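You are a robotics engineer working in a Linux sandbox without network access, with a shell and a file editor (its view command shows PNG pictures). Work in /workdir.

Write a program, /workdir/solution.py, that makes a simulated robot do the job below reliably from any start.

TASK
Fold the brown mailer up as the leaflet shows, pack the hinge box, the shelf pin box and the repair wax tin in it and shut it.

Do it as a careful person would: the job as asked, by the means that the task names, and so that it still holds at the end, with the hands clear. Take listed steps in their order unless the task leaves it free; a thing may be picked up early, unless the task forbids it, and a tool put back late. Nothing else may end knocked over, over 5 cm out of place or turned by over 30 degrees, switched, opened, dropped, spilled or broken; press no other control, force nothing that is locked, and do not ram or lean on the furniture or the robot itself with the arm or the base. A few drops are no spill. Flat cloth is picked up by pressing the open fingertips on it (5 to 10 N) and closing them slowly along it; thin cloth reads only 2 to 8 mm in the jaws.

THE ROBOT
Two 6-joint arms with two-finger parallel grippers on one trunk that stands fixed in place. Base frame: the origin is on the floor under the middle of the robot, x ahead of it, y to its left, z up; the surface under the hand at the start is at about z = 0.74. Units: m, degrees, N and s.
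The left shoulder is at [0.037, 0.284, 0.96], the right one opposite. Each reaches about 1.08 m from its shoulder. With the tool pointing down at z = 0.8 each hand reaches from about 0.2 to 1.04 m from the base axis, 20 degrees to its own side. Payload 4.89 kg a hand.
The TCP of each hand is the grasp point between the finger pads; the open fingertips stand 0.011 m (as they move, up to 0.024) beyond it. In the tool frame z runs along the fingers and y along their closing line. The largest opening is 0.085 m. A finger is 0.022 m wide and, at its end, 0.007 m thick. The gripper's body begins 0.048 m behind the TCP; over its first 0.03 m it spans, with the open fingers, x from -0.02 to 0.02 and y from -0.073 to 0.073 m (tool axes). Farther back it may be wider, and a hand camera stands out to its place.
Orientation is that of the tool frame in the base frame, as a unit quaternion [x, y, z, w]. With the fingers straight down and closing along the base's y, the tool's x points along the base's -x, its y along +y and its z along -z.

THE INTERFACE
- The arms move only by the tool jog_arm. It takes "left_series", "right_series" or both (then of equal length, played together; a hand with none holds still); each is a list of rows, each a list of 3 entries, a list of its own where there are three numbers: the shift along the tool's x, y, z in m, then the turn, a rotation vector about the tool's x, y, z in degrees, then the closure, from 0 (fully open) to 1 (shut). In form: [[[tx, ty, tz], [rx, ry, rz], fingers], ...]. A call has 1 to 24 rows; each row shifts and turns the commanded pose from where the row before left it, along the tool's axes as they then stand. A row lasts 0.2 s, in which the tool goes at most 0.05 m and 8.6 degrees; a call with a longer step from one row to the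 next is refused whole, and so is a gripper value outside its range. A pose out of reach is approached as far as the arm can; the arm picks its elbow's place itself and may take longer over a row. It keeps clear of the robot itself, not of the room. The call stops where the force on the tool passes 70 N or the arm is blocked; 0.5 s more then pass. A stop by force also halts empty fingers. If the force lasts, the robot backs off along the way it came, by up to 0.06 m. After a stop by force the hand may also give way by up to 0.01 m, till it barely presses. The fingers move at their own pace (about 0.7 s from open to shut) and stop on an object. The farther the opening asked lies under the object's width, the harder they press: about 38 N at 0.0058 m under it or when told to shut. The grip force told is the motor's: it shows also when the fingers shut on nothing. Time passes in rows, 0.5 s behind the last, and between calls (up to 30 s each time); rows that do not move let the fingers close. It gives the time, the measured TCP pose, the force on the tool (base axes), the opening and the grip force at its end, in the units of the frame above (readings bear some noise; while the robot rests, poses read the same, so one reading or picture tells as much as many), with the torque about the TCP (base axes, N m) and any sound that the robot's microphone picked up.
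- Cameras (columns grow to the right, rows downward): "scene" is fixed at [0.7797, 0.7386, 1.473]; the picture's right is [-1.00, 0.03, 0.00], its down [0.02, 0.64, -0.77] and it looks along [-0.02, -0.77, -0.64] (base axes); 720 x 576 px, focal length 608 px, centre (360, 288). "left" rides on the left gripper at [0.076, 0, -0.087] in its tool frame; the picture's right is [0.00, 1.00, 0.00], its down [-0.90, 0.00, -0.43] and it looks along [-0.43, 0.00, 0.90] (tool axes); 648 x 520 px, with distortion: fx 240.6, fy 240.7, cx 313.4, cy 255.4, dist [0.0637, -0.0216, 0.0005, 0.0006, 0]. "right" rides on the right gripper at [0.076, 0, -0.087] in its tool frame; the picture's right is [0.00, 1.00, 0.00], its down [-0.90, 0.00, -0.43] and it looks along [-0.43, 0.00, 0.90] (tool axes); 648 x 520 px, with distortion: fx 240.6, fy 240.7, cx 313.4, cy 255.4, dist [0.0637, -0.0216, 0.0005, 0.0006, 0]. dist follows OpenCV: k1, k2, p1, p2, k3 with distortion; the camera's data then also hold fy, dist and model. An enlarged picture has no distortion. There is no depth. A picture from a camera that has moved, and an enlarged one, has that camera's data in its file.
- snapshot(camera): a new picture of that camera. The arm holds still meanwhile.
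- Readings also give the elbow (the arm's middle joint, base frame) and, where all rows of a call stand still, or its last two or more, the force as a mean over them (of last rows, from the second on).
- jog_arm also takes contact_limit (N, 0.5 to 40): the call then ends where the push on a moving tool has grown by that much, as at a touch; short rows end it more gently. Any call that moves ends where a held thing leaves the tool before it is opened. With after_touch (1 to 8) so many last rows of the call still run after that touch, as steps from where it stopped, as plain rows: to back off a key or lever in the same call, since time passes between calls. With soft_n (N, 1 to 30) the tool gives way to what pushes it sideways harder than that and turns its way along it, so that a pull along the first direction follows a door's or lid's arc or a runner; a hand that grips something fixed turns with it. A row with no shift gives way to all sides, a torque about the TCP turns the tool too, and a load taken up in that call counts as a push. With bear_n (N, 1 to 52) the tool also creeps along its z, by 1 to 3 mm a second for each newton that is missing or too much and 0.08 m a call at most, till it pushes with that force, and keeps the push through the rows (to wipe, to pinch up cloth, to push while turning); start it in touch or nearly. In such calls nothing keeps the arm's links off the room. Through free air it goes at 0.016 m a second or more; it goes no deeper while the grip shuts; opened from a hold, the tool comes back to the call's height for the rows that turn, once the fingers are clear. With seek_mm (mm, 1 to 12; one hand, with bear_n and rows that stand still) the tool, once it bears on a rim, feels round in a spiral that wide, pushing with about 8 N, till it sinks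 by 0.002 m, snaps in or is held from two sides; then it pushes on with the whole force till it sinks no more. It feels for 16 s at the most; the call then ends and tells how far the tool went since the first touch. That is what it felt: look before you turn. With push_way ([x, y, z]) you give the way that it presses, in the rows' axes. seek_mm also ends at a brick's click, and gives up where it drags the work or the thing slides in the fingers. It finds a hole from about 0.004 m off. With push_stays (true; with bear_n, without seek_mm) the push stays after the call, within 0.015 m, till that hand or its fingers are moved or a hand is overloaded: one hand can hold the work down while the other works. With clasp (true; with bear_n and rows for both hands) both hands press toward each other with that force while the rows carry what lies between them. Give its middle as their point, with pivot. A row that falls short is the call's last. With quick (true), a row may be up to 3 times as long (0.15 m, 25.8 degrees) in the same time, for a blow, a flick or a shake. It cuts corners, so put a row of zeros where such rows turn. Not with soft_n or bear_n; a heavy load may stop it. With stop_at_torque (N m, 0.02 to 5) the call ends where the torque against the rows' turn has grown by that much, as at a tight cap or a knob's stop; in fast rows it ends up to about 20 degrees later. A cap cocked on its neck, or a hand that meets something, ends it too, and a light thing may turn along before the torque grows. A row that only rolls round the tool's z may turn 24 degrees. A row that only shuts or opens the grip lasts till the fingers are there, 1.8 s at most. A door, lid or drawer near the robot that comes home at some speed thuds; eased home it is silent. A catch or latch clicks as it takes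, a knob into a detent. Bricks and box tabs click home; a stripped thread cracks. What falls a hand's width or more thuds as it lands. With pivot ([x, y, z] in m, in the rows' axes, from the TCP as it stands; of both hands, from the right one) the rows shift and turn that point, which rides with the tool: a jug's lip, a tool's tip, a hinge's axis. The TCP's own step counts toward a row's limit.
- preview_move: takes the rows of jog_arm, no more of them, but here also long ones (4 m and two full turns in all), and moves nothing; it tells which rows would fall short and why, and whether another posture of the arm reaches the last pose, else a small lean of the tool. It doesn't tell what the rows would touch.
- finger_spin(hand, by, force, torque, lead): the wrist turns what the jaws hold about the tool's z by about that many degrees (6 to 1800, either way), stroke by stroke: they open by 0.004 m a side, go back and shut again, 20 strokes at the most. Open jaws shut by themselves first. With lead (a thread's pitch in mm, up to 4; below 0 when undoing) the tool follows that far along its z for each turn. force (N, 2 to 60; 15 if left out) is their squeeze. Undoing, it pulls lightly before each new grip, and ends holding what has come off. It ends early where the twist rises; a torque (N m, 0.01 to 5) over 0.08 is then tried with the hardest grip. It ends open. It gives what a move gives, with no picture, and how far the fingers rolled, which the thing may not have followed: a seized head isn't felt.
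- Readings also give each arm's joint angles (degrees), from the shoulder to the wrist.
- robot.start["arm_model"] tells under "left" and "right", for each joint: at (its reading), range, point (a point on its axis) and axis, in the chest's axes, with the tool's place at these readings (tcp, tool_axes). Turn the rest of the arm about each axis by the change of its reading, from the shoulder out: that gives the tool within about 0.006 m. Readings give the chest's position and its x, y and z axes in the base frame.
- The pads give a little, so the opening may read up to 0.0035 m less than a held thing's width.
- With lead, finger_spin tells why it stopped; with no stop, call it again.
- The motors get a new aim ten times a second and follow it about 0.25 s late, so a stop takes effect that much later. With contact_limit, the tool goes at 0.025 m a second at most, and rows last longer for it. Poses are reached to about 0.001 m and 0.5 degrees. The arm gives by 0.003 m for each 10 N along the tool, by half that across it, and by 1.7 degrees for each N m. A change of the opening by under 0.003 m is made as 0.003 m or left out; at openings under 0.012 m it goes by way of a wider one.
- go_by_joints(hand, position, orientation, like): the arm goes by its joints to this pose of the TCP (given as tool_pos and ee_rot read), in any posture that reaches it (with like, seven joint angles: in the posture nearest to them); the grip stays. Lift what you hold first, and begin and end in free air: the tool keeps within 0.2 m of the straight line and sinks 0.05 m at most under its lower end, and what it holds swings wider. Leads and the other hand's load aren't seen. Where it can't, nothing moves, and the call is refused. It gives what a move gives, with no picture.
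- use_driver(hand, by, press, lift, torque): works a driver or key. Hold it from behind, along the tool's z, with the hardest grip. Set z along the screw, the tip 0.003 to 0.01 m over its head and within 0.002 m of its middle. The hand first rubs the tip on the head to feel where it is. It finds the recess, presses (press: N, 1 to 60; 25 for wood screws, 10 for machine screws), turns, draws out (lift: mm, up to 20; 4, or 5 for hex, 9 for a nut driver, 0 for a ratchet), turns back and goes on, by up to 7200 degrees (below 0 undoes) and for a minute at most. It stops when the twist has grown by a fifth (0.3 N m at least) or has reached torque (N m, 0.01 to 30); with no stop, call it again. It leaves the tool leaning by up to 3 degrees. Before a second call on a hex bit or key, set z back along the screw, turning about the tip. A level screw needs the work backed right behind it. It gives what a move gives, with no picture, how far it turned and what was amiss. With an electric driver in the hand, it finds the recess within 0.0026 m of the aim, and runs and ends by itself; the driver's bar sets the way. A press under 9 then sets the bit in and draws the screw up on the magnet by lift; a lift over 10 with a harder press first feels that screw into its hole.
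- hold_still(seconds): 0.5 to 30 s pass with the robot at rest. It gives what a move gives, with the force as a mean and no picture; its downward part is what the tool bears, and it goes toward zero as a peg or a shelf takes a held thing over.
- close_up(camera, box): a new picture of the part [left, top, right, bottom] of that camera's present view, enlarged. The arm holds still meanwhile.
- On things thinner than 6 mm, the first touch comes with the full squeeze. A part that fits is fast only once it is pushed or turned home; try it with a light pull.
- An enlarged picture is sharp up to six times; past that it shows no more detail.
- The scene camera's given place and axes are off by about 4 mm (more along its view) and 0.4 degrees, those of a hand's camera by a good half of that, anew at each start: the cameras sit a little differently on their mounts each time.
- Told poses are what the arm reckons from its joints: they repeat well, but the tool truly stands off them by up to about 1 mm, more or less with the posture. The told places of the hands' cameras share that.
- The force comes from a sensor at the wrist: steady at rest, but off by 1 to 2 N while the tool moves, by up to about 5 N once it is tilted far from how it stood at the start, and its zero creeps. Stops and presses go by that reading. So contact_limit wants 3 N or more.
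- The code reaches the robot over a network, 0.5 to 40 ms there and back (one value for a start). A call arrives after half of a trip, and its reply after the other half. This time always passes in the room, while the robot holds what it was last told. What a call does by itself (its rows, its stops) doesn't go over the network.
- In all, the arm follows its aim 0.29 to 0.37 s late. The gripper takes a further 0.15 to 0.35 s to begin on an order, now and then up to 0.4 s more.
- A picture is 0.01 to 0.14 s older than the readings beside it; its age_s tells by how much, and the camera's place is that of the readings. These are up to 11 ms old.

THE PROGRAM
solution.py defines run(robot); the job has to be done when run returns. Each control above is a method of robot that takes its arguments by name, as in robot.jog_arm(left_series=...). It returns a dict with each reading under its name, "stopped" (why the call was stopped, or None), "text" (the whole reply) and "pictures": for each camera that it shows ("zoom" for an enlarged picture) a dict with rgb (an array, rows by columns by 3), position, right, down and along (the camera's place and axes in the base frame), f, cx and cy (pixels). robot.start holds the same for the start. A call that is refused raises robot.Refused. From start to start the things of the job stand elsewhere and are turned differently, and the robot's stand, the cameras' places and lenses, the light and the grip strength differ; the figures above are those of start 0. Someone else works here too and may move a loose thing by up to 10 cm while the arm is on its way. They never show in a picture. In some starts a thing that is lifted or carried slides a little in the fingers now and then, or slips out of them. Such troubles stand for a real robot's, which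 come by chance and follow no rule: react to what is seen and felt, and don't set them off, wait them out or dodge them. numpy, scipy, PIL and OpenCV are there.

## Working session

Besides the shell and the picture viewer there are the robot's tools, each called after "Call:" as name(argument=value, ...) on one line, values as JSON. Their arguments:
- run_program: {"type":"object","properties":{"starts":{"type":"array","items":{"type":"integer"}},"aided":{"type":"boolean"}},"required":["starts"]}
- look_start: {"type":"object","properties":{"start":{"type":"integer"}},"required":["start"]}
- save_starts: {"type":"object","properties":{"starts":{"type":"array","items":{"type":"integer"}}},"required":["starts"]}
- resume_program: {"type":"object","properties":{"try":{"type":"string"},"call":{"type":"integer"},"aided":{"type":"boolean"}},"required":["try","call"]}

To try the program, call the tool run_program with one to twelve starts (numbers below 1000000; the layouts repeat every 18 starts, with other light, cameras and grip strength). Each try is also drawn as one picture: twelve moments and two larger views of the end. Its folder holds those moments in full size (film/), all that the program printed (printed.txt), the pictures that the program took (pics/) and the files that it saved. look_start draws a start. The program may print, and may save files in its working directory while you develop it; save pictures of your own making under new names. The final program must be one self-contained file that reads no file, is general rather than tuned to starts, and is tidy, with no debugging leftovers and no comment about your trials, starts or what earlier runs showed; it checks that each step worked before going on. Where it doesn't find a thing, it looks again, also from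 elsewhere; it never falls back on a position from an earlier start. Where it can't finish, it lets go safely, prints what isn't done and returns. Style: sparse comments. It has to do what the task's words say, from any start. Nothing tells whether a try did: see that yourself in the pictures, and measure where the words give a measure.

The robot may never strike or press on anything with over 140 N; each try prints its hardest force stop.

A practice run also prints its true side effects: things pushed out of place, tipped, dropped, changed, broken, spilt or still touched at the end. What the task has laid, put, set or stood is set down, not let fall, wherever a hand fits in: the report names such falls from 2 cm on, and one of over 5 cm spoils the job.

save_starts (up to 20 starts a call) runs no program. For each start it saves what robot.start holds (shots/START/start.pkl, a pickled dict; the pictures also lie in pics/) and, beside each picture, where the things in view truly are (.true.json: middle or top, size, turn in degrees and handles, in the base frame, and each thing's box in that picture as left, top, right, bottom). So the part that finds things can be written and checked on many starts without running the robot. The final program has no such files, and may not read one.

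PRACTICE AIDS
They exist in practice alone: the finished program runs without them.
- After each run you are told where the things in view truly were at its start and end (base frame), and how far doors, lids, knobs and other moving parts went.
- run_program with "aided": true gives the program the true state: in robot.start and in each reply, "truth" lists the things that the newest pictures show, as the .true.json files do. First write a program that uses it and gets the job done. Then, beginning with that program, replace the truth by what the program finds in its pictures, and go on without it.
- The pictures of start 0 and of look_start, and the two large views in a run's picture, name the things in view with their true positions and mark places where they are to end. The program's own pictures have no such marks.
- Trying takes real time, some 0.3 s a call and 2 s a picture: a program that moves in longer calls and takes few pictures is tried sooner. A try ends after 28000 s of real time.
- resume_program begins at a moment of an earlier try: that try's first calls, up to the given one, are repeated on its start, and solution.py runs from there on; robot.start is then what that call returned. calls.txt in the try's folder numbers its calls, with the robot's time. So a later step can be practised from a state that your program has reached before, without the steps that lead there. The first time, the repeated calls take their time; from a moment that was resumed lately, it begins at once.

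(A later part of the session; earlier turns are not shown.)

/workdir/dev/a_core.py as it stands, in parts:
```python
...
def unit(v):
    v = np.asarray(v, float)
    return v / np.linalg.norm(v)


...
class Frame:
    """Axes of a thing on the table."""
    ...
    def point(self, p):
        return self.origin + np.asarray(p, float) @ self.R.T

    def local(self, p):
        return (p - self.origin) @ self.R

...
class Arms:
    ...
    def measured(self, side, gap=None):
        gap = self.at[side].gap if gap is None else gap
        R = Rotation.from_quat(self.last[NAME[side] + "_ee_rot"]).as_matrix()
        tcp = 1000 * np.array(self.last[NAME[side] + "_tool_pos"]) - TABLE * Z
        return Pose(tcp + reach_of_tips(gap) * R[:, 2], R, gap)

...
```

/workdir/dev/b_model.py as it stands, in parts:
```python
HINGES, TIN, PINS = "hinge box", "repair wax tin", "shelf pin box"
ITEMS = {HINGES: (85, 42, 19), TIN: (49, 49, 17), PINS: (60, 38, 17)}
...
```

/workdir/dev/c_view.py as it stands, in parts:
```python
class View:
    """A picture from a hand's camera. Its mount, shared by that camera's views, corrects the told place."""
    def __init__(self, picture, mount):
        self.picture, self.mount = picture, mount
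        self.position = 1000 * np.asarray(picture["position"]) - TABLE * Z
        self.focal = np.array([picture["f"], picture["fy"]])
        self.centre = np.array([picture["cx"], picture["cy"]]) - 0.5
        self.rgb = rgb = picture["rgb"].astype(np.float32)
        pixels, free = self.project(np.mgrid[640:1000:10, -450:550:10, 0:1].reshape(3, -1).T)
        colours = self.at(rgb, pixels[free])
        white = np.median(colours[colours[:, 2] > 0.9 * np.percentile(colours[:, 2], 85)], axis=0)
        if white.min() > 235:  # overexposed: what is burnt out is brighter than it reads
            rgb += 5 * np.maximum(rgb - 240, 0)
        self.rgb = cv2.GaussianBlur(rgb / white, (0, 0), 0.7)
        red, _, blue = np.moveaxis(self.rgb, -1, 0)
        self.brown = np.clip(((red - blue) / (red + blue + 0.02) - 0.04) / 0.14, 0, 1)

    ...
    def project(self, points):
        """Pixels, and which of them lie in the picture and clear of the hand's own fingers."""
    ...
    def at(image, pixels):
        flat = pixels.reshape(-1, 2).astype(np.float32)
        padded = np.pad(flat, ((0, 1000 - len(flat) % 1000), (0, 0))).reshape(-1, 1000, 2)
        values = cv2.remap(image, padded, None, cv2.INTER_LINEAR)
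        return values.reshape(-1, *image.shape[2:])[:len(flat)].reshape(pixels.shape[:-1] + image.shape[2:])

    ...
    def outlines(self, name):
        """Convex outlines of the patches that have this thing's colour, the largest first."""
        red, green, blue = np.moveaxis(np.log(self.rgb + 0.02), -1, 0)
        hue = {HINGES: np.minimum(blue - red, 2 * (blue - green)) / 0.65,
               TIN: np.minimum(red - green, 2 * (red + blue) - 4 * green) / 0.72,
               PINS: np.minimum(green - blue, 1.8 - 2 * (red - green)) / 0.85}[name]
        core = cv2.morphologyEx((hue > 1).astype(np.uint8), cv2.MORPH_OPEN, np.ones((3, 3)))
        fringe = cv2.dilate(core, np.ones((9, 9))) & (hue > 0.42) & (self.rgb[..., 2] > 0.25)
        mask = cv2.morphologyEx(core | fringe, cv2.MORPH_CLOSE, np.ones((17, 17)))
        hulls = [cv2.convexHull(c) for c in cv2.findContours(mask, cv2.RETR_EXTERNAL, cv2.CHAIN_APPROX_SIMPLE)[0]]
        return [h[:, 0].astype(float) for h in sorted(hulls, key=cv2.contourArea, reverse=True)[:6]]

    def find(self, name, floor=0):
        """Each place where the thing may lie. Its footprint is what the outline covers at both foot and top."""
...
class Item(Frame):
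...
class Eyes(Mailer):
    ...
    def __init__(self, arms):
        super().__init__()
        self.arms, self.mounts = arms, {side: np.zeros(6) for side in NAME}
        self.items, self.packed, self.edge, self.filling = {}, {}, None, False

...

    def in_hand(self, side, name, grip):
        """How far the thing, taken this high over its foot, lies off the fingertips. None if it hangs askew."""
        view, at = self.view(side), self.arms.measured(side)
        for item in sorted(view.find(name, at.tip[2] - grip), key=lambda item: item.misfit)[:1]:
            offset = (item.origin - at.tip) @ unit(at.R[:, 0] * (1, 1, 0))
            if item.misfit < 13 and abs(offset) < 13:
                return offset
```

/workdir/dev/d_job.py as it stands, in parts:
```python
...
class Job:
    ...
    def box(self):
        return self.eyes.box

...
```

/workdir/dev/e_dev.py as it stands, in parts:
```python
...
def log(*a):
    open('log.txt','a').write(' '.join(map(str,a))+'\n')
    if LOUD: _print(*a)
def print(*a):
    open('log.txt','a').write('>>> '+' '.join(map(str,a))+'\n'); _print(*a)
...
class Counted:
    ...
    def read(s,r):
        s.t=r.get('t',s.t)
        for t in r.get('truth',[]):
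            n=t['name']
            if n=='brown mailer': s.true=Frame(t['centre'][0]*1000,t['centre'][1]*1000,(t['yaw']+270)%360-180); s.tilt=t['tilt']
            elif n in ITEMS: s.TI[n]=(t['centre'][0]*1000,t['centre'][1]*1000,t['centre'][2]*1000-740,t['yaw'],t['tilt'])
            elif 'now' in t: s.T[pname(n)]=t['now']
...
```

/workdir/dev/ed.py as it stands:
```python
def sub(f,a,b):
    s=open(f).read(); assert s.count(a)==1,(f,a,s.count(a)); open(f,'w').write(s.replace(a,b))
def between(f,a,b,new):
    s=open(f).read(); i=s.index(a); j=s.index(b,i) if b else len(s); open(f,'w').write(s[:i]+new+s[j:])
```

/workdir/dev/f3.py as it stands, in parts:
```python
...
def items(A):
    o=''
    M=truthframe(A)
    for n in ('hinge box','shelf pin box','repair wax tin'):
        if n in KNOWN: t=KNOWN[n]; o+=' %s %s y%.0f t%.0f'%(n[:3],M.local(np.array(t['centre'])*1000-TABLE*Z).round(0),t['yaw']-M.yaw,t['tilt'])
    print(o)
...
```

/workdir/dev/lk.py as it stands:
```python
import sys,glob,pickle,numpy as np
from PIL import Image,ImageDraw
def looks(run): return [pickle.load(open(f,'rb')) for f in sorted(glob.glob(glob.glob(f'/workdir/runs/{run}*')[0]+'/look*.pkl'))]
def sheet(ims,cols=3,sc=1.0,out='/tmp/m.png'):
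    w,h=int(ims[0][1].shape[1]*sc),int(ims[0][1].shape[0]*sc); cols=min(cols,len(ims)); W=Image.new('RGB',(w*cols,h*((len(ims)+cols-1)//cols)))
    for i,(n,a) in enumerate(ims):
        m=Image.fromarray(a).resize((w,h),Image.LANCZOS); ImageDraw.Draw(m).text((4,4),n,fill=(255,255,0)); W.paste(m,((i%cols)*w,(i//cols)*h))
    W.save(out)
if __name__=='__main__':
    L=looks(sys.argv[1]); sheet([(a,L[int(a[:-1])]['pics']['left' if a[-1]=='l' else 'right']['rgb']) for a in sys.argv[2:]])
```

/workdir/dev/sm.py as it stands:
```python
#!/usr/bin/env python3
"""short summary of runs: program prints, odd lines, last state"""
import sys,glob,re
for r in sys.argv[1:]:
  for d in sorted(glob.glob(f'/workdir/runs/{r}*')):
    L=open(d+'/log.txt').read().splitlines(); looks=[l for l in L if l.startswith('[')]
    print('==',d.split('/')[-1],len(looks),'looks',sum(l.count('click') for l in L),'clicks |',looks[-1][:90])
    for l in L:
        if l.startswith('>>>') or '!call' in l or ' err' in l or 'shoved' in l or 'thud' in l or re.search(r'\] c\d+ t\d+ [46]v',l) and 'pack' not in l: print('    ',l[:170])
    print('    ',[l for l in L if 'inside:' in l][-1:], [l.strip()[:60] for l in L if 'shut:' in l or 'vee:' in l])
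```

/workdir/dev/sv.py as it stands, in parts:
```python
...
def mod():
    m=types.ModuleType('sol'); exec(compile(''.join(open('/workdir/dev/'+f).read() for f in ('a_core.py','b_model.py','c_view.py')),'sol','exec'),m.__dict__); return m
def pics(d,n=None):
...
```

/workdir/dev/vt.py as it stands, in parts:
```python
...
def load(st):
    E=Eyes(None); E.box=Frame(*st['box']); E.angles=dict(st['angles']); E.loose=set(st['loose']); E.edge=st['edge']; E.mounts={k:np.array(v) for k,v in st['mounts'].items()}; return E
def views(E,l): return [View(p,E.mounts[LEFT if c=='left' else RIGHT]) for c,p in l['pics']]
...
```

Call:
run_program(starts=[506,699], aided=true)

```text
start 506: the program ran to its end; ended at 623 s after 301 calls; force stops 0; side effects: none; picture: runs/054_start506/film.png
truly, at the start (base frame, m): brown mailer middle [0.748, -0.052, 0.741], turned -65.0 degrees; hinge box middle [0.771, -0.334, 0.749], turned -112.0 degrees; brown mailer inside top [0.751, -0.05, 0.743], turned -65.0 degrees; shelf pin box middle [0.884, -0.322, 0.748], turned -120.0 degrees; repair wax tin middle [0.782, 0.356, 0.748], turned -122.0 degrees; brown mailer left inner wall middle [0.663, 0.13, 0.741], turned to 0.0 degrees (shut 90.0, open 0.0); brown mailer left wall top middle [0.679, 0.097, 0.741], turned to -0.0 degrees (shut 90.0, open 0.0); brown mailer left outer wall middle [0.694, 0.064, 0.741], turned to -0.0 degrees (shut 90.0, open 0.0); brown mailer left front ear middle [0.622, 0.015, 0.741], turned to -0.0 degrees (shut 90.0, open 0.0); brown mailer right front ear middle [0.718, -0.191, 0.741], turned to -0.0 degrees (shut 90.0, open 0.0); brown mailer left back ear middle [0.778, 0.088, 0.741], turned to 0.0 degrees (shut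 90.0, open 0.0); brown mailer right inner wall middle [0.832, -0.233, 0.741], turned to 0.0 degrees (shut 90.0, open 0.0); brown mailer left lid wing middle [0.86, 0.118, 0.741], turned to 0.0 degrees (shut 90.0, open 0.0); brown mailer right wall top middle [0.817, -0.2, 0.741], turned to 0.0 degrees (shut 90.0, open 0.0); brown mailer right outer wall middle [0.801, -0.167, 0.741], turned to -0.0 degrees (shut 90.0, open 0.0); brown mailer front wall middle [0.669, -0.088, 0.741], turned to 0.0 degrees (shut 90.0, open 0.0)
truly, at the end (base frame, m): brown mailer middle [0.71, -0.024, 0.741], turned -90.0 degrees; hinge box middle [0.714, 0.028, 0.752], turned -180.0 degrees; brown mailer inside top [0.714, -0.024, 0.743], turned -90.0 degrees; shelf pin box middle [0.878, -0.318, 0.748], turned -122.0 degrees; repair wax tin middle [0.733, -0.072, 0.751], turned -122.0 degrees; brown mailer left lid wing middle [0.774, 0.084, 0.86], turned to 1.1 degrees (shut 90.0, open 0.0); brown mailer right lid wing middle [0.776, -0.13, 0.86], turned to 0.8 degrees (shut 90.0, open 0.0); brown mailer left wall top middle [0.71, 0.067, 0.808], turned to 93.7 degrees (shut 90.0, open 0.0); brown mailer right wall top middle [0.711, -0.114, 0.808], turned to 91.1 degrees (shut 90.0, open 0.0); brown mailer left outer wall middle [0.71, 0.07, 0.775], turned to 89.6 degrees (shut 90.0, open 0.0); brown mailer right outer wall middle [0.711, -0.117, 0.775], turned to 89.6 degrees (shut 90.0, open 0.0); brown mailer left inner wall middle [0.71, 0.063, 0.775], turned to 85.7 degrees (shut 90.0, open 0.0); brown mailer right inner wall middle [0.711, -0.11, 0.775], turned to 88.3 degrees (shut 90.0, open 0.0); brown mailer tuck flap middle [0.792, -0.023, 0.94], turned to 1.0 degrees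 (shut 90.0, open 0.0); brown mailer left back ear middle [0.74, 0.067, 0.774], turned to 89.5 degrees (shut 90.0, open 0.0); brown mailer right back ear middle [0.741, -0.113, 0.774], turned to 89.5 degrees (shut 90.0, open 0.0)
truly, parts that move: brown mailer left inner wall turns from 90 (shut) to 0 (open) degrees: 0 at the start, 0 to 109.8 on the way, 85.7 at the end; brown mailer left wall top turns from 90 (shut) to 0 (open) degrees: -0 at the start, -0.1 to 98.7 on the way, 93.7 at the end; brown mailer left outer wall turns from 90 (shut) to 0 (open) degrees: -0 at the start, -0 to 90.4 on the way, 89.6 at the end; brown mailer left front ear turns from 90 (shut) to 0 (open) degrees: -0 at the start, -73.3 to 158.8 on the way, 89.5 at the end; brown mailer right front ear turns from 90 (shut) to 0 (open) degrees: -0 at the start, -73.3 to 153.7 on the way, 89.5 at the end; brown mailer left back ear turns from 90 (shut) to 0 (open) degrees: 0 at the start, -69.6 to 150.2 on the way, 89.5 at the end; brown mailer right inner wall turns from 90 (shut) to 0 (open) degrees: 0 at the start, 0 to 104.7 on the way, 88.3 at the end; brown mailer left lid wing turns from 90 (shut) to 0 (open) degrees: 0 at the start, 0 to 1.1 on the way, 1.1 at the end
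Trying to pack the three things: the fingers missed the shelf pin box.
Trying to pack the three things: the fingers missed the shelf pin box.
Trying to pack the three things: the fingers missed the shelf pin box.
Trying to pack the three things: the fingers missed the shelf pin box.
Trying to pack the three things: the fingers missed the shelf pin box.
Trying to pack the three things: the fingers missed the shelf pin box.
Trying to pack the three things: the fingers missed the shelf pin box.
Trying to pack the three things: the fingers missed the shelf pin box.
Not done: could not pack the three things.

start 699: the program ran to its end; ended at 555 s after 236 calls; force stops 0; side effects: none; picture: runs/054_start699/film.png
truly, at the start (base frame, m): brown mailer middle [0.745, 0.177, 0.741], turned -86.0 degrees; hinge box middle [0.71, -0.186, 0.749], turned 33.0 degrees; brown mailer inside top [0.749, 0.177, 0.743], turned -86.0 degrees; shelf pin box middle [0.847, -0.217, 0.748], turned -115.0 degrees; repair wax tin middle [0.744, 0.463, 0.748], turned -105.0 degrees; brown mailer left front ear middle [0.652, 0.285, 0.741], turned to -0.0 degrees (shut 90.0, open 0.0); brown mailer left inner wall middle [0.732, 0.377, 0.741], turned to 0.0 degrees (shut 90.0, open 0.0); brown mailer left wall top middle [0.735, 0.341, 0.741], turned to 0.0 degrees (shut 90.0, open 0.0); brown mailer left outer wall middle [0.737, 0.304, 0.741], turned to -0.0 degrees (shut 90.0, open 0.0); brown mailer left back ear middle [0.824, 0.296, 0.741], turned to 0.0 degrees (shut 90.0, open 0.0); brown mailer front wall middle [0.658, 0.172, 0.741], turned to 0.0 degrees (shut 90.0, open 0.0); brown mailer right front ear middle [0.666, 0.058, 0.741], turned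 to -0.0 degrees (shut 90.0, open 0.0); brown mailer right inner wall middle [0.758, -0.023, 0.741], turned to 0.0 degrees (shut 90.0, open 0.0); brown mailer back wall middle [0.832, 0.183, 0.741], turned to -0.0 degrees (shut 90.0, open 0.0); brown mailer right wall top middle [0.755, 0.014, 0.741], turned to 0.0 degrees (shut 90.0, open 0.0); brown mailer left lid wing middle [0.911, 0.295, 0.741], turned to 0.0 degrees (shut 90.0, open 0.0)
truly, at the end (base frame, m): brown mailer right wall top middle [0.696, -0.02, 0.808], turned to 93.2 degrees (shut 90.0, open 0.0); brown mailer left wall top middle [0.693, 0.16, 0.808], turned to 92.5 degrees (shut 90.0, open 0.0); brown mailer right outer wall middle [0.696, -0.024, 0.775], turned to 89.6 degrees (shut 90.0, open 0.0); brown mailer left outer wall middle [0.693, 0.163, 0.775], turned to 89.6 degrees (shut 90.0, open 0.0); brown mailer right lid wing middle [0.697, -0.012, 0.782], turned to 89.1 degrees (shut 90.0, open 0.0); brown mailer left lid wing middle [0.695, 0.152, 0.782], turned to 90.2 degrees (shut 90.0, open 0.0); brown mailer right inner wall middle [0.696, -0.016, 0.775], turned to 86.2 degrees (shut 90.0, open 0.0); brown mailer left inner wall middle [0.693, 0.156, 0.775], turned to 86.9 degrees (shut 90.0, open 0.0); brown mailer lid middle [0.695, 0.07, 0.806], turned to 91.1 degrees (shut 90.0, open 0.0); brown mailer front wall middle [0.64, 0.069, 0.775], turned to 89.2 degrees (shut 90.0, open 0.0); brown mailer tuck flap middle [0.643, 0.069, 0.774], turned to 88.5 degrees (shut 90.0, open 0.0); brown mailer back wall middle [0.748, 0.071, 0.775], turned to 91.1 degrees (shut 90.0, open 0.0)
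truly, parts that move: brown mailer left front ear turns from 90 (shut) to 0 (open) degrees: -0 at the start, -73.8 to 162.2 on the way, 89.5 at the end; brown mailer left inner wall turns from 90 (shut) to 0 (open) degrees: 0 at the start, 0 to 109.2 on the way, 86.9 at the end; brown mailer left wall top turns from 90 (shut) to 0 (open) degrees: 0 at the start, -0.1 to 98.9 on the way, 92.5 at the end; brown mailer left outer wall turns from 90 (shut) to 0 (open) degrees: -0 at the start, -0 to 90.4 on the way, 89.6 at the end; brown mailer left back ear turns from 90 (shut) to 0 (open) degrees: 0 at the start, -68.5 to 148 on the way, 89.5 at the end; brown mailer front wall turns from 90 (shut) to 0 (open) degrees: 0 at the start, -1.4 to 159.8 on the way, 89.2 at the end; brown mailer right front ear turns from 90 (shut) to 0 (open) degrees: -0 at the start, -73.8 to 155.4 on the way, 89.5 at the end; brown mailer right inner wall turns from 90 (shut) to 0 (open) degrees: 0 at the start, 0 to 109.7 on the way, 86.2 at the end
The mailer is folded, packed and shut.
```

```bash
cd /workdir/dev; cut -c1-160 /workdir/runs/054_start506/log.txt | sed -n 1,52p; cat hv.py; ./sm.py 054_start699 | cut -c1-200
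```

```text
[0] c12 t16 8v M(747,-51,24.8) edge 634.0 hin(770,-333) rep(782,356) she(884,-321)
[1] c20 t32 M(680,-22,5.1) bring the blank to the
[2] c27 t44 M(670,-23,1.2) bring the blank to the
[3] c44 t97 M(668,-23,1.6) B=94 lid=-10 Lbe=-41 Rbe=-37 raise the back wall
[4] c56 t139 M(671,-23,0.5) F=93 Lfe=-38/-41 Rfe=-41 raise the front wall
[5] c70 t177 M(674,-23,-0.9) F=83 B=84 Lfe=91 Lbe=84 Rfe=-43 fold the left ears in
[6] c84 t214 M(674,-23,-0.8) F=87 B=82 Rfe=90 Rbe=87 fold the right ears in
[7] c96 t244 M(674,-23,-0.7) F=93 B=93 stand the walls uprigh
[8] c103 t259 M(655,-23,-0.2) bring the blank to the
   outer wall: F=92 Lo=86 Rbe=88
   outer wall: d[3 1 0] Lo=38 Ro=84
[9] c120 t305 M(658,-23,-0.1) Lo=38 Ro=38 Rfe=93/89 raise the side walls
   rolled: Lbe=89 Li=49 Lo=89 Lt=98 Ri=49 Ro=89 Rt=98 lw34.8/1N
   call 128 heard: click, click
   pinched: Li=106 Lt=74 Ri=99 Rt=81 lw9.2/30N rw10.0/30N
[10] c132 t338 M(657,-23,-0.1) F=89 B=90 Lo=89 Lt=81/77 Li=90/102 Ro=90 Rt=86/81 Ri=90/98 lock the side walls
   call 134 heard: click, click
   tabs: Li=86 Lt=95 Ri=88 Rt=93
[11] c141 t359 M(709,-23,0.2) set the box in from th
   gripped: rw41.6/8N
   in hand 1 hin: 0.0 true -0.1 dz4.1 t0
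   in hand 2 hin: -0.3 true -0.7 dz4.7 t0
   carried: hin[-18  24 115] y-180 t0 rw41.6/8N
   lowered: hin[ 4 47 20] y-180 t24 rw41.6/8N
   inside: hin(5,51,-0|1)
[12] c160 t392 6v M(709,-23,0.1) pack the three things
   gripped: hin[ 4 51 12] y-180 t0 lw48.4/18N
   in hand 3 rep: -0.3 true -1.7 dz2.7 t0
   in hand 4 rep: 0.1 true -1.0 dz2.4 t0
   carried: rep[  0 -24 113] y-122 t0 lw48.4/17N
   lowered: rep[ 24 -46  20] y-124 t22 lw48.4/17N
   inside: hin(5,52,-1|1) rep(24,-49,-0|1)
[13] c179 t421 6v M(710,-24,0.1) pack the three things
   gripped: rep[ 23 -48  11] y-122 t0 rw37.6/9N
   in hand 5 she: None true -0.3 dz3.9 t0
>>> Trying to pack the three things: the fingers missed the shelf pin box.
   inside: hin(5,51,-0|1) rep(24,-49,-0|1)
[14] c194 t446 5v M(710,-23,0.2) pack the three things
   gripped: rw37.6/8N
   in hand 6 she: None true -2.9 dz4.9 t0
>>> Trying to pack the three things: the fingers missed the shelf pin box.
   inside: hin(5,52,-0|1) rep(24,-49,0|1)
[15] c209 t470 5v M(710,-24,0.0) pack the three things
   gripped: rw37.6/8N
   in hand 7 she: None true -1.2 dz3.4 t0
>>> Trying to pack the three things: the fingers missed the shelf pin box.
   inside: hin(5,51,-1|1) rep(24,-49,-0|2)
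[16] c224 t495 5v M(710,-24,0.2) pack the three things
   gripped: rw37.6/8N
   in hand 8 she: None true 0.8 dz4.1 t0
>>> Trying to pack the three things: the fingers missed the shelf pin box.
   inside: hin(5,52,-0|1) rep(24,-49,-0|1)
from vt import *
ims=[]
for run in sys.argv[1:]:
  run,_,sel=run.partition(':')
  for k,f in enumerate(sorted(glob.glob(glob.glob(f'/workdir/runs/{run}*')[0]+'/hand*.pkl'))):
    if sel and str(k+1) not in sel.split(','): continue
    d=pickle.load(open(f,'rb')); v=View(d['pic'][1],d['mount']); im=v.picture['rgb'].copy()
    for o in v.outlines(d['name'])[:2]: cv2.polylines(im,[o.astype(np.int32)],True,(0,255,255))
    ims.append((run+' %d'%(k+1),im)); ax=unit(d['R'][:,0]*(1,1,0))
    print(run,k+1,d['name'][:3],' | '.join('%d: '%s+' '.join('%.1f/%.1f'%((i.origin-d['tip'])@ax,i.misfit) for i in v.find(d['name'],d['tip'][2]-d['grip']-s) if i.misfit<15) for s in (-6,-3,0,3,6)), d['true'] and np.array(d['true'][:3])-d['tip'])
sheet(ims)
== 054_start699 18 looks 4 clicks | [17] c236 t555 M(692,70,1.0) err[-2.7 -0.   0. ] lid=92 T=75 shut the lid
     [17] c236 t555 M(692,70,1.0) err[-2.7 -0.   0. ] lid=92 T=75 shut the lid
     >>> The mailer is folded, packed and shut.
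     ['   inside: hin(4,53,-0|4) rep(22,-48,60|5) she(-8,-4,-1|4)'] ['vee: Lw=90 lid=44 Rw=89 T=126 lF[-2  0  5] lw26.0/2N', 'shut: lid=91 T=88 lF[-2  0  3]']
```

```bash
cd /workdir/dev; python3 hv.py 054_start506:3,5,6 054_start699:5 | cut -c1-220; python3 - <<'E'
from vt import *
for k in (5,6):
    d=pickle.load(open('/workdir/runs/054_start506/hand%02d.pkl'%k,'rb')); v=View(d['pic'][1],d['mount'])
    print([(round(i.misfit,1),i.size.tolist(),(i.origin-d['tip']).round().tolist()) for i in v.find(d['name'],d['tip'][2]-d['grip'])])
    px,free=v.project(np.mgrid[640:1000:10,-450:550:10,0:1].reshape(3,-1).T); c=v.at(v.picture['rgb'].astype(np.float32),px[free]); print(len(c),np.median(c[c[:,2]>0.9*np.percentile(c[:,2],85)],axis=0))
E
```

```text
054_start506 3 rep -6: 5.3/8.7 | -3: 2.5/6.2 | 0: -0.3/3.6 | 3: -3.1/1.1 | 6: -6.0/1.5 [1.7 0.3 2.7]
054_start506 5 she -6:  | -3:  | 0:  | 3:  | 6:  [ 1.  -0.2  3.9]
054_start506 6 she -6:  | -3:  | 0:  | 3:  | 6:  [2.3 2.  4.9]
054_start699 5 she -6: 5.1/5.8 | -3: 2.4/3.5 | 0: -0.4/2.1 | 3: -3.1/3.3 | 6: -5.9/5.6 [-0.4 -0.5  3. ]
[(20.2, [60, 38, 17], [-6.0, -10.0, -5.0]), (33.3, [60, 17, 38], [-12.0, -19.0, -5.0])]
497 [147.7 154.7 149.2]
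[(21.3, [60, 38, 17], [-6.0, -8.0, -5.0]), (34.5, [60, 17, 38], [-11.0, -18.0, -5.0])]
498 [156.  163.4 158. ]
```

View /tmp/m.png

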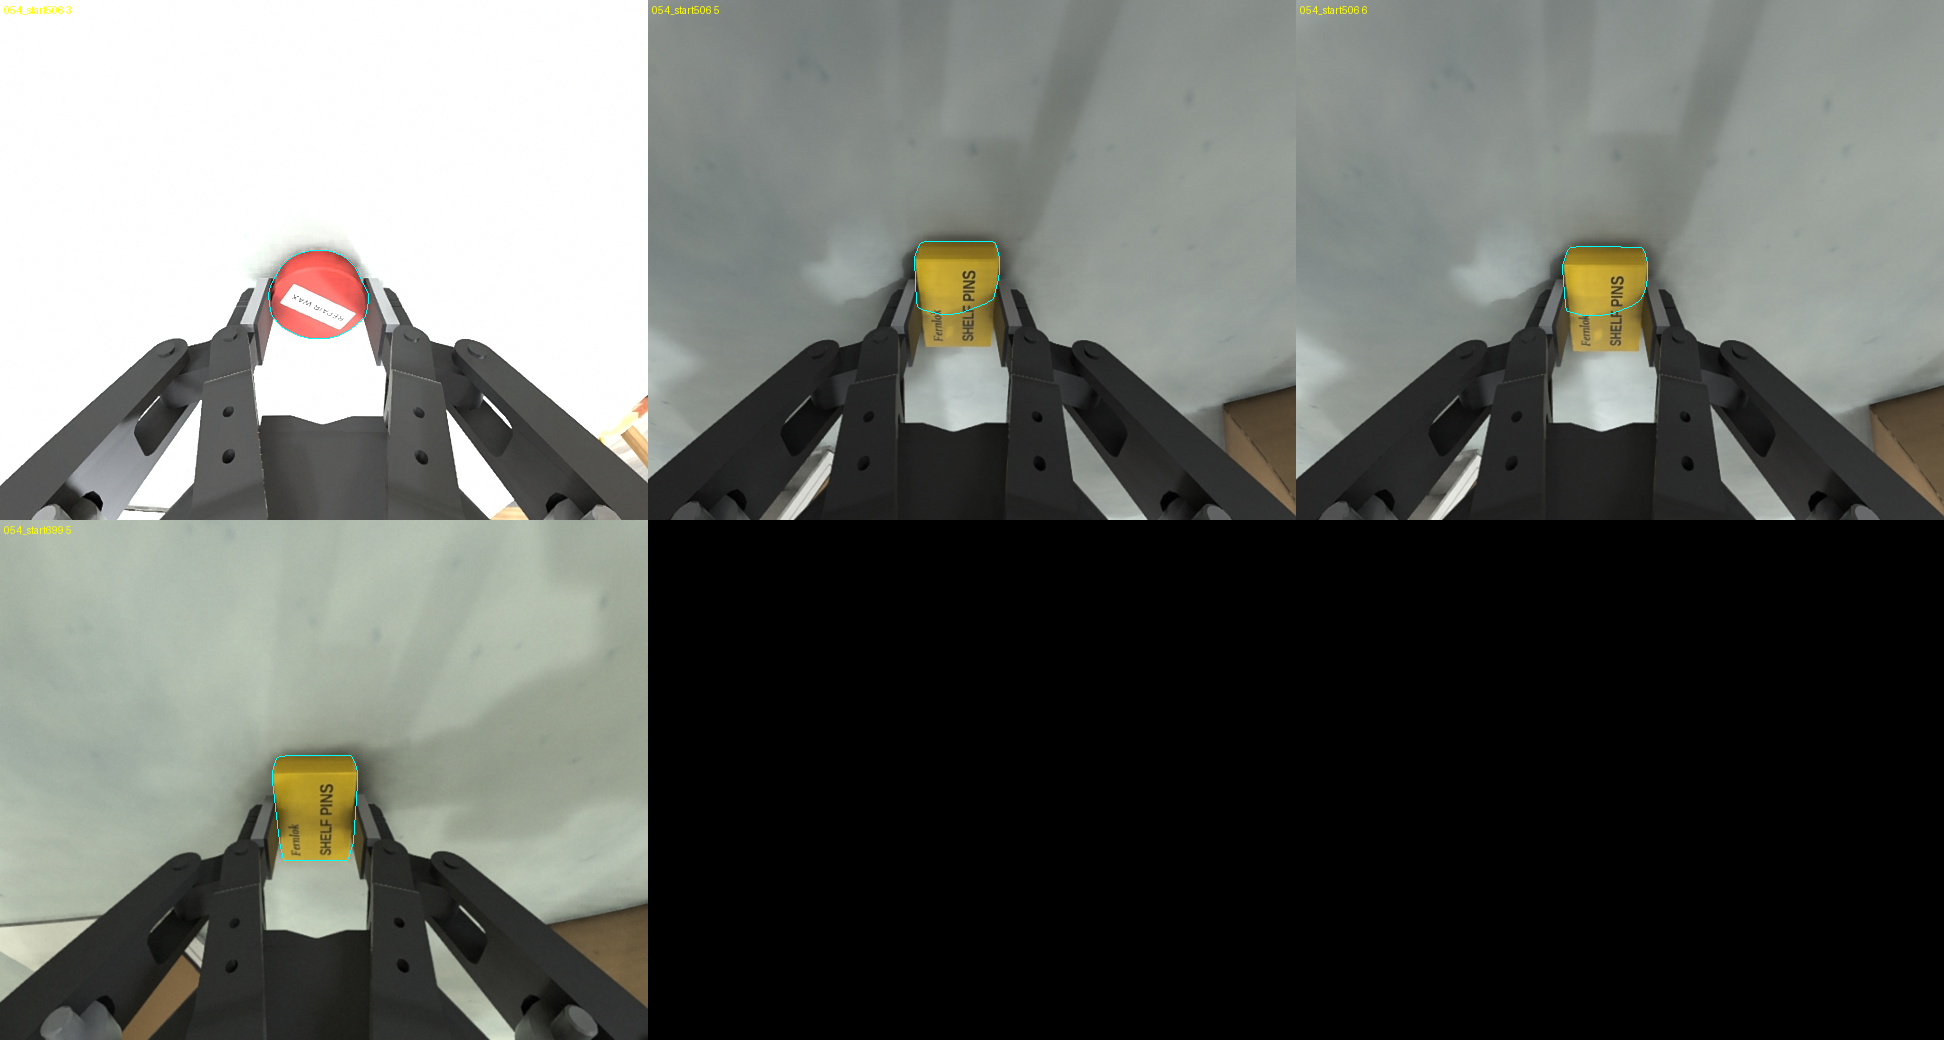

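```bash
cd /workdir/dev; cat lk.py | head -20; cat > hs.py <<'E'
from vt import *
np.set_printoptions(precision=2,suppress=True,linewidth=200,legacy='1.25')
def hue(v,name):
    red,green,blue=np.moveaxis(np.log(v.rgb+0.02),-1,0)
    return {HINGES:np.minimum(blue-red,2*(blue-green))/0.65,TIN:np.minimum(red-green,2*(red+blue)-4*green)/0.72,PINS:np.minimum(green-blue,1.8-2*(red-green))/0.85}[name]
def top(t,name,k=.8):
    L,W,H=ITEMS[name]; g=np.mgrid[-1:1:15j,-1:1:15j].reshape(2,-1).T
    if name==TIN: g=g[np.hypot(*g.T)<=1]
    return Frame(t[0],t[1],t[3]).point(np.c_[g*(L*k/2,W*k/2),np.full(len(g),t[2]+H/2)])
S={n:[] for n in ITEMS}; B={n:[] for n in ITEMS}
for d in sorted(glob.glob('/workdir/runs/04[23]_*')+glob.glob('/workdir/runs/054_*')):
    for f in sorted(glob.glob(d+'/hand*.pkl')):
        h=pickle.load(open(f,'rb'))
        if not h['true']: continue
        v=View(h['pic'][1],h['mount']); n=h['name']; P=top(h['true'],n); px,_=v.project(P); a=v.at(hue(v,n),px)
        ax=(P-h['tip'])@unit(h['R'][:,0]*(1,1,0)); far=a[ax<np.percentile(ax,25)]
        S[n].append((np.percentile(far,70),d[-8:]+f[-6:-4]))
    for f in sorted(glob.glob(d+'/look1[2-4].pkl')):
        l=pickle.load(open(f,'rb')); E=load(l['state']); V=views(E,l); v=V[-1]
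        if len(E.items)==3 and not l['state']['packed']: continue
        g=np.mgrid[-50:51:2,-82:83:2,3:4].reshape(3,-1).T; P=E.box.point(g); keep=np.ones(len(g),bool)
        for n,t in l['items'].items():
            if n in l['state']['packed']: it=Item(*l['state']['packed'][n]); keep&=np.max(np.abs(it.local(P)[:,:2])-it.size[:2]/2,1)>12
        px,free=v.project(P[keep])
        if free.sum()>50:
            for n in ITEMS: B[n].append((np.percentile(v.at(hue(v,n),px[free]),99),d[-8:]+f[-6:-4]))
for n in ITEMS:
    s=sorted(S[n]); b=sorted(B[n]); print(n,'item far end',len(s),[(round(float(x),2),w) for x,w in s[:3]],np.percentile([x for x,_ in s],[10,25,50]),'\n    card',len(b),[(round(float(x),2),w) for x,w in b[-3:]],np.percentile([x for x,_ in b],[50,90]))
E
python3 hs.py
```

```text
import sys,glob,pickle,numpy as np
from PIL import Image,ImageDraw
def looks(run): return [pickle.load(open(f,'rb')) for f in sorted(glob.glob(glob.glob(f'/workdir/runs/{run}*')[0]+'/look*.pkl'))]
def sheet(ims,cols=3,sc=1.0,out='/tmp/m.png'):
    w,h=int(ims[0][1].shape[1]*sc),int(ims[0][1].shape[0]*sc); cols=min(cols,len(ims)); W=Image.new('RGB',(w*cols,h*((len(ims)+cols-1)//cols)))
    for i,(n,a) in enumerate(ims):
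        m=Image.fromarray(a).resize((w,h),Image.LANCZOS); ImageDraw.Draw(m).text((4,4),n,fill=(255,255,0)); W.paste(m,((i%cols)*w,(i//cols)*h))
    W.save(out)
if __name__=='__main__':
    L=looks(sys.argv[1]); sheet([(a,L[int(a[:-1])]['pics']['left' if a[-1]=='l' else 'right']['rgb']) for a in sys.argv[2:]])
hinge box item far end 35 [(1.17, 'start50601'), (1.3, '2_start901'), (1.32, 'start69901')] [1.34 1.47 1.61] 
    card 51 [(-0.25, '2_start613'), (-0.24, '2_start612'), (-0.21, 'start69914')] [-0.68 -0.33]
repair wax tin item far end 34 [(1.24, 'start69903'), (1.25, '3_start203'), (1.28, '_start1503')] [1.29 1.31 1.43] 
    card 51 [(0.1, '_start1713'), (0.18, '3_start714'), (0.19, '_start1014')] [-0.03  0.08]
shelf pin box item far end 40 [(0.76, 'start50606'), (0.77, 'start50609'), (0.78, 'start50610')] [0.79 1.15 1.23] 
    card 51 [(0.69, '3_start214'), (0.69, '2_start513'), (0.75, '2_start514')] [0.53 0.63]
```

```bash
cd /workdir/dev; cp c_view.py /tmp/c_old.py; python3 - <<'E'
from ed import *
f='c_view.py'
between(f,'        self.rgb = rgb = picture','        red, _, blue','''        self.rgb = rgb = picture["rgb"].astype(np.float32)
        pixels, free = self.project(np.mgrid[640:1000:10, -450:550:10, 0:1].reshape(3, -1).T)
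        colours = self.at(rgb, pixels[free])
        white = np.median(colours[colours[:, 2] > 0.9 * np.percentile(colours[:, 2], 85)], axis=0)
        self.rgb = self.colour = cv2.GaussianBlur(rgb / white, (0, 0), 0.7)
        if white.min() > 235:  # overexposed: stretched highlights keep the card apart from the table
            self.rgb = cv2.GaussianBlur((rgb + 5 * np.maximum(rgb - 240, 0)) / white, (0, 0), 0.7)
''')
sub(f,'np.moveaxis(np.log(self.rgb + 0.02), -1, 0)','np.moveaxis(np.log(self.colour + 0.02), -1, 0)')
sub(f,'''        fringe = cv2.dilate(core, np.ones((9, 9))) & (hue > 0.42) & (self.rgb[..., 2] > 0.25)
''','''        sheen = (hue > 0.56) & (self.colour.max(-1) > 0.8)
        labels = cv2.connectedComponents(core | sheen)[1]
        core = np.isin(labels, labels[core > 0]).astype(np.uint8)
        fringe = cv2.dilate(core, np.ones((9, 9))) & (hue > 0.42) & (self.colour[..., 2] > 0.25)
''')
between(f,'    def in_hand(',None,'''    def in_hand(self, side, name, grip):
        """How far the thing, taken this high over its foot, lies off the fingertips. None if it hangs askew."""
        view, at = self.view(side), self.arms.measured(side)
        for item in sorted(view.find(name, at.tip[2] - grip), key=lambda item: item.misfit)[:1]:
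            offset = (item.origin - at.tip) @ unit(at.R[:, 0] * (1, 1, 0))
            if item.misfit < 13 and abs(offset) < 13:
                return offset
        self.doubts.append(name)
        return 0 if self.doubts.count(name) > 3 else None  # unclear at every new grip: touch has to tell
''')
sub(f,'self.items, self.packed, self.edge, self.filling = {}, {}, None, False','self.items, self.packed, self.doubts, self.edge, self.filling = {}, {}, [], None, False')
E
cat > rg.py <<'E'
import types,glob,pickle,numpy as np,sys
np.set_printoptions(precision=1,suppress=True,linewidth=200,legacy='1.25')
def mod(c):
    m=types.ModuleType('sol'); exec(compile(''.join(open(f).read() for f in ('a_core.py','b_model.py',c)),'sol','exec'),m.__dict__); return m
O,N=mod('/tmp/c_old.py'),mod('c_view.py'); R={}
def best(m,p,mount,n,floor,t):
    F=[i for i in m.View(p,np.array(mount)).find(n,floor) if np.hypot(i.x-t[0],i.y-t[1])<40]
    if not F: return 99,99
    i=min(F,key=lambda i:i.misfit); return i.misfit,np.hypot(i.x-t[0],i.y-t[1])
for d in sorted(glob.glob('/workdir/runs/04[23]_*')+glob.glob('/workdir/runs/054_*')):
    for f in sorted(glob.glob(d+'/hand*.pkl')):
        h=pickle.load(open(f,'rb'))
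        if h['true']: R.setdefault(('hand',h['name']),[]).append((d[-8:]+f[-6:-4],*(x for m in (O,N) for x in best(m,h['pic'][1],h['mount'],h['name'],h['tip'][2]-h['grip'],h['true']))))
    Ls=[pickle.load(open(f,'rb')) for f in sorted(glob.glob(d+'/look*.pkl'))]
    for k,l in enumerate(Ls):
        st=l['state']; mt=lambda c:st['mounts'][1 if c=='left' else -1]
        if k==0:
            for n,t in l['items'].items():
                for j,(c,p) in enumerate(l['pics'][:8]): R.setdefault(('far',n),[]).append((d[-8:]+'.%d'%j,*(x for m in (O,N) for x in best(m,p,mt(c),n,0,t))))
        if st['packed'] and k and len(l['pics'])>2 and len(st['packed'])>=len(Ls[k-1]['state']['packed']):
            c,p=l['pics'][-1]
            for n in st['packed']: R.setdefault(('inside',n),[]).append((d[-8:]+'.%d'%k,*(x for m in (O,N) for x in best(m,p,mt(c),n,3,l['items'][n]))))
            for n in set(st['packed'])-set(Ls[k-1]['state']['packed']):
                if len(l['pics'])==6 and n in Ls[k-1]['state']['items']:
                    c,p=l['pics'][0]; R.setdefault(('hover',n),[]).append((d[-8:]+'.%d'%k,*(x for m in (O,N) for x in best(m,p,mt(c),n,0,Ls[k-1]['state']['items'][n]))))
for key in sorted(R):
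    a=np.array([r[1:] for r in R[key]]); o=''
    for j in (0,2):
        ok=a[:,j]<9; o+=' | ok %d/%d misfit%s err%s'%(ok.sum(),len(a),np.percentile(a[ok,j],[50,100]),np.percentile(a[ok,j+1],[50,100]))
    print(key[0],key[1][:3],o,[(r[0],round(r[1]),round(r[3])) for r in R[key] if r[3]>=9 and (r[1]<9 or key[0]!='far')][:5])
E
timeout 560 python3 rg.py; python3 sv2.py | head -1
```

```text
far hin  | ok 42/136 misfit[2.1 8.8] err[ 1.5 28.6] | ok 42/136 misfit[2.1 8.8] err[ 1.5 28.6] []
far rep  | ok 44/136 misfit[6.  8.8] err[2.3 5.1] | ok 45/136 misfit[5.5 8.8] err[2.1 5.1] []
far she  | ok 64/136 misfit[2.  7.2] err[ 1.4 17.6] | ok 64/136 misfit[2.1 7.2] err[ 1.5 17.6] []
hand hin  | ok 35/35 misfit[4.  5.4] err[1.  2.9] | ok 35/35 misfit[4.  5.4] err[1.  2.9] []
hand rep  | ok 34/34 misfit[2.4 7.3] err[1.4 4.7] | ok 34/34 misfit[2.4 7.3] err[1.4 4.7] []
hand she  | ok 32/40 misfit[2.  3.8] err[1.4 3.2] | ok 40/40 misfit[2.6 4.3] err[1.5 3.2] []
hover hin  | ok 16/16 misfit[1.9 2.2] err[1.6 3.3] | ok 16/16 misfit[1.9 2.2] err[1.6 3.3] []
hover rep  | ok 17/17 misfit[1.8 4.2] err[1.7 6.7] | ok 17/17 misfit[1.8 3.5] err[1.7 6.7] []
hover she  | ok 16/16 misfit[2.1 3. ] err[1.  3.7] | ok 16/16 misfit[2.1 3. ] err[1.  3.7] []
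inside hin  | ok 59/59 misfit[1.7 3.5] err[1.1 2.5] | ok 59/59 misfit[1.7 3.5] err[1.1 2.5] []
inside rep  | ok 42/42 misfit[1.4 5.1] err[1.3 3.7] | ok 42/42 misfit[1.4 5.1] err[1.3 3.7] []
inside she  | ok 16/16 misfit[4.7 6.5] err[1. 2.] | ok 16/16 misfit[4.7 6.5] err[1. 2.] []
048_start506 [-1.3  0.9 -0.2] edge 634.0 sup [0.83 0.98 0.88 0.98]  hin[4|8 3|2] rep[13|33] she[4|3 1|2]
```

```bash
cd /workdir/dev; ls; cat fin.py; wc -l a_core.py b_model.py c_view.py d_job.py
```

```text
a_core.py
b.sh
b_model.py
c_truth.py
c_view.py
calls.sh
core.py
d_job.py
dbg.py
e_dev.py
ed.py
ex.py
f1.py
f2.py
f3.py
fin.py
g1.py
g2.py
grid.py
h1.py
h2.py
h3.py
hs.py
hv.py
kin.py
lay.py
lg.sh
lib.py
lk.py
mk.py
mock.py
mont.py
old
old2
old3
pr.sh
q.py
rect.py
rg.py
sm.py
smoke.py
sv.py
sv2.py
t1.py
top.py
vt.py
x1.py
x2.py
#!/usr/bin/env python3
"""final build"""
s=''.join(open('/workdir/dev/'+f).read() for f in ('a_core.py','b_model.py','c_view.py','d_job.py'))
s=''.join(l for l in s.splitlines(True) if 'self.eyes.note(' not in l)
compile(s,'solution.py','exec'); open('/workdir/solution.py','w').write(s); print(len(s.splitlines()),'lines')
  201 a_core.py
  101 b_model.py
  315 c_view.py
  570 d_job.py
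 1187 total
```

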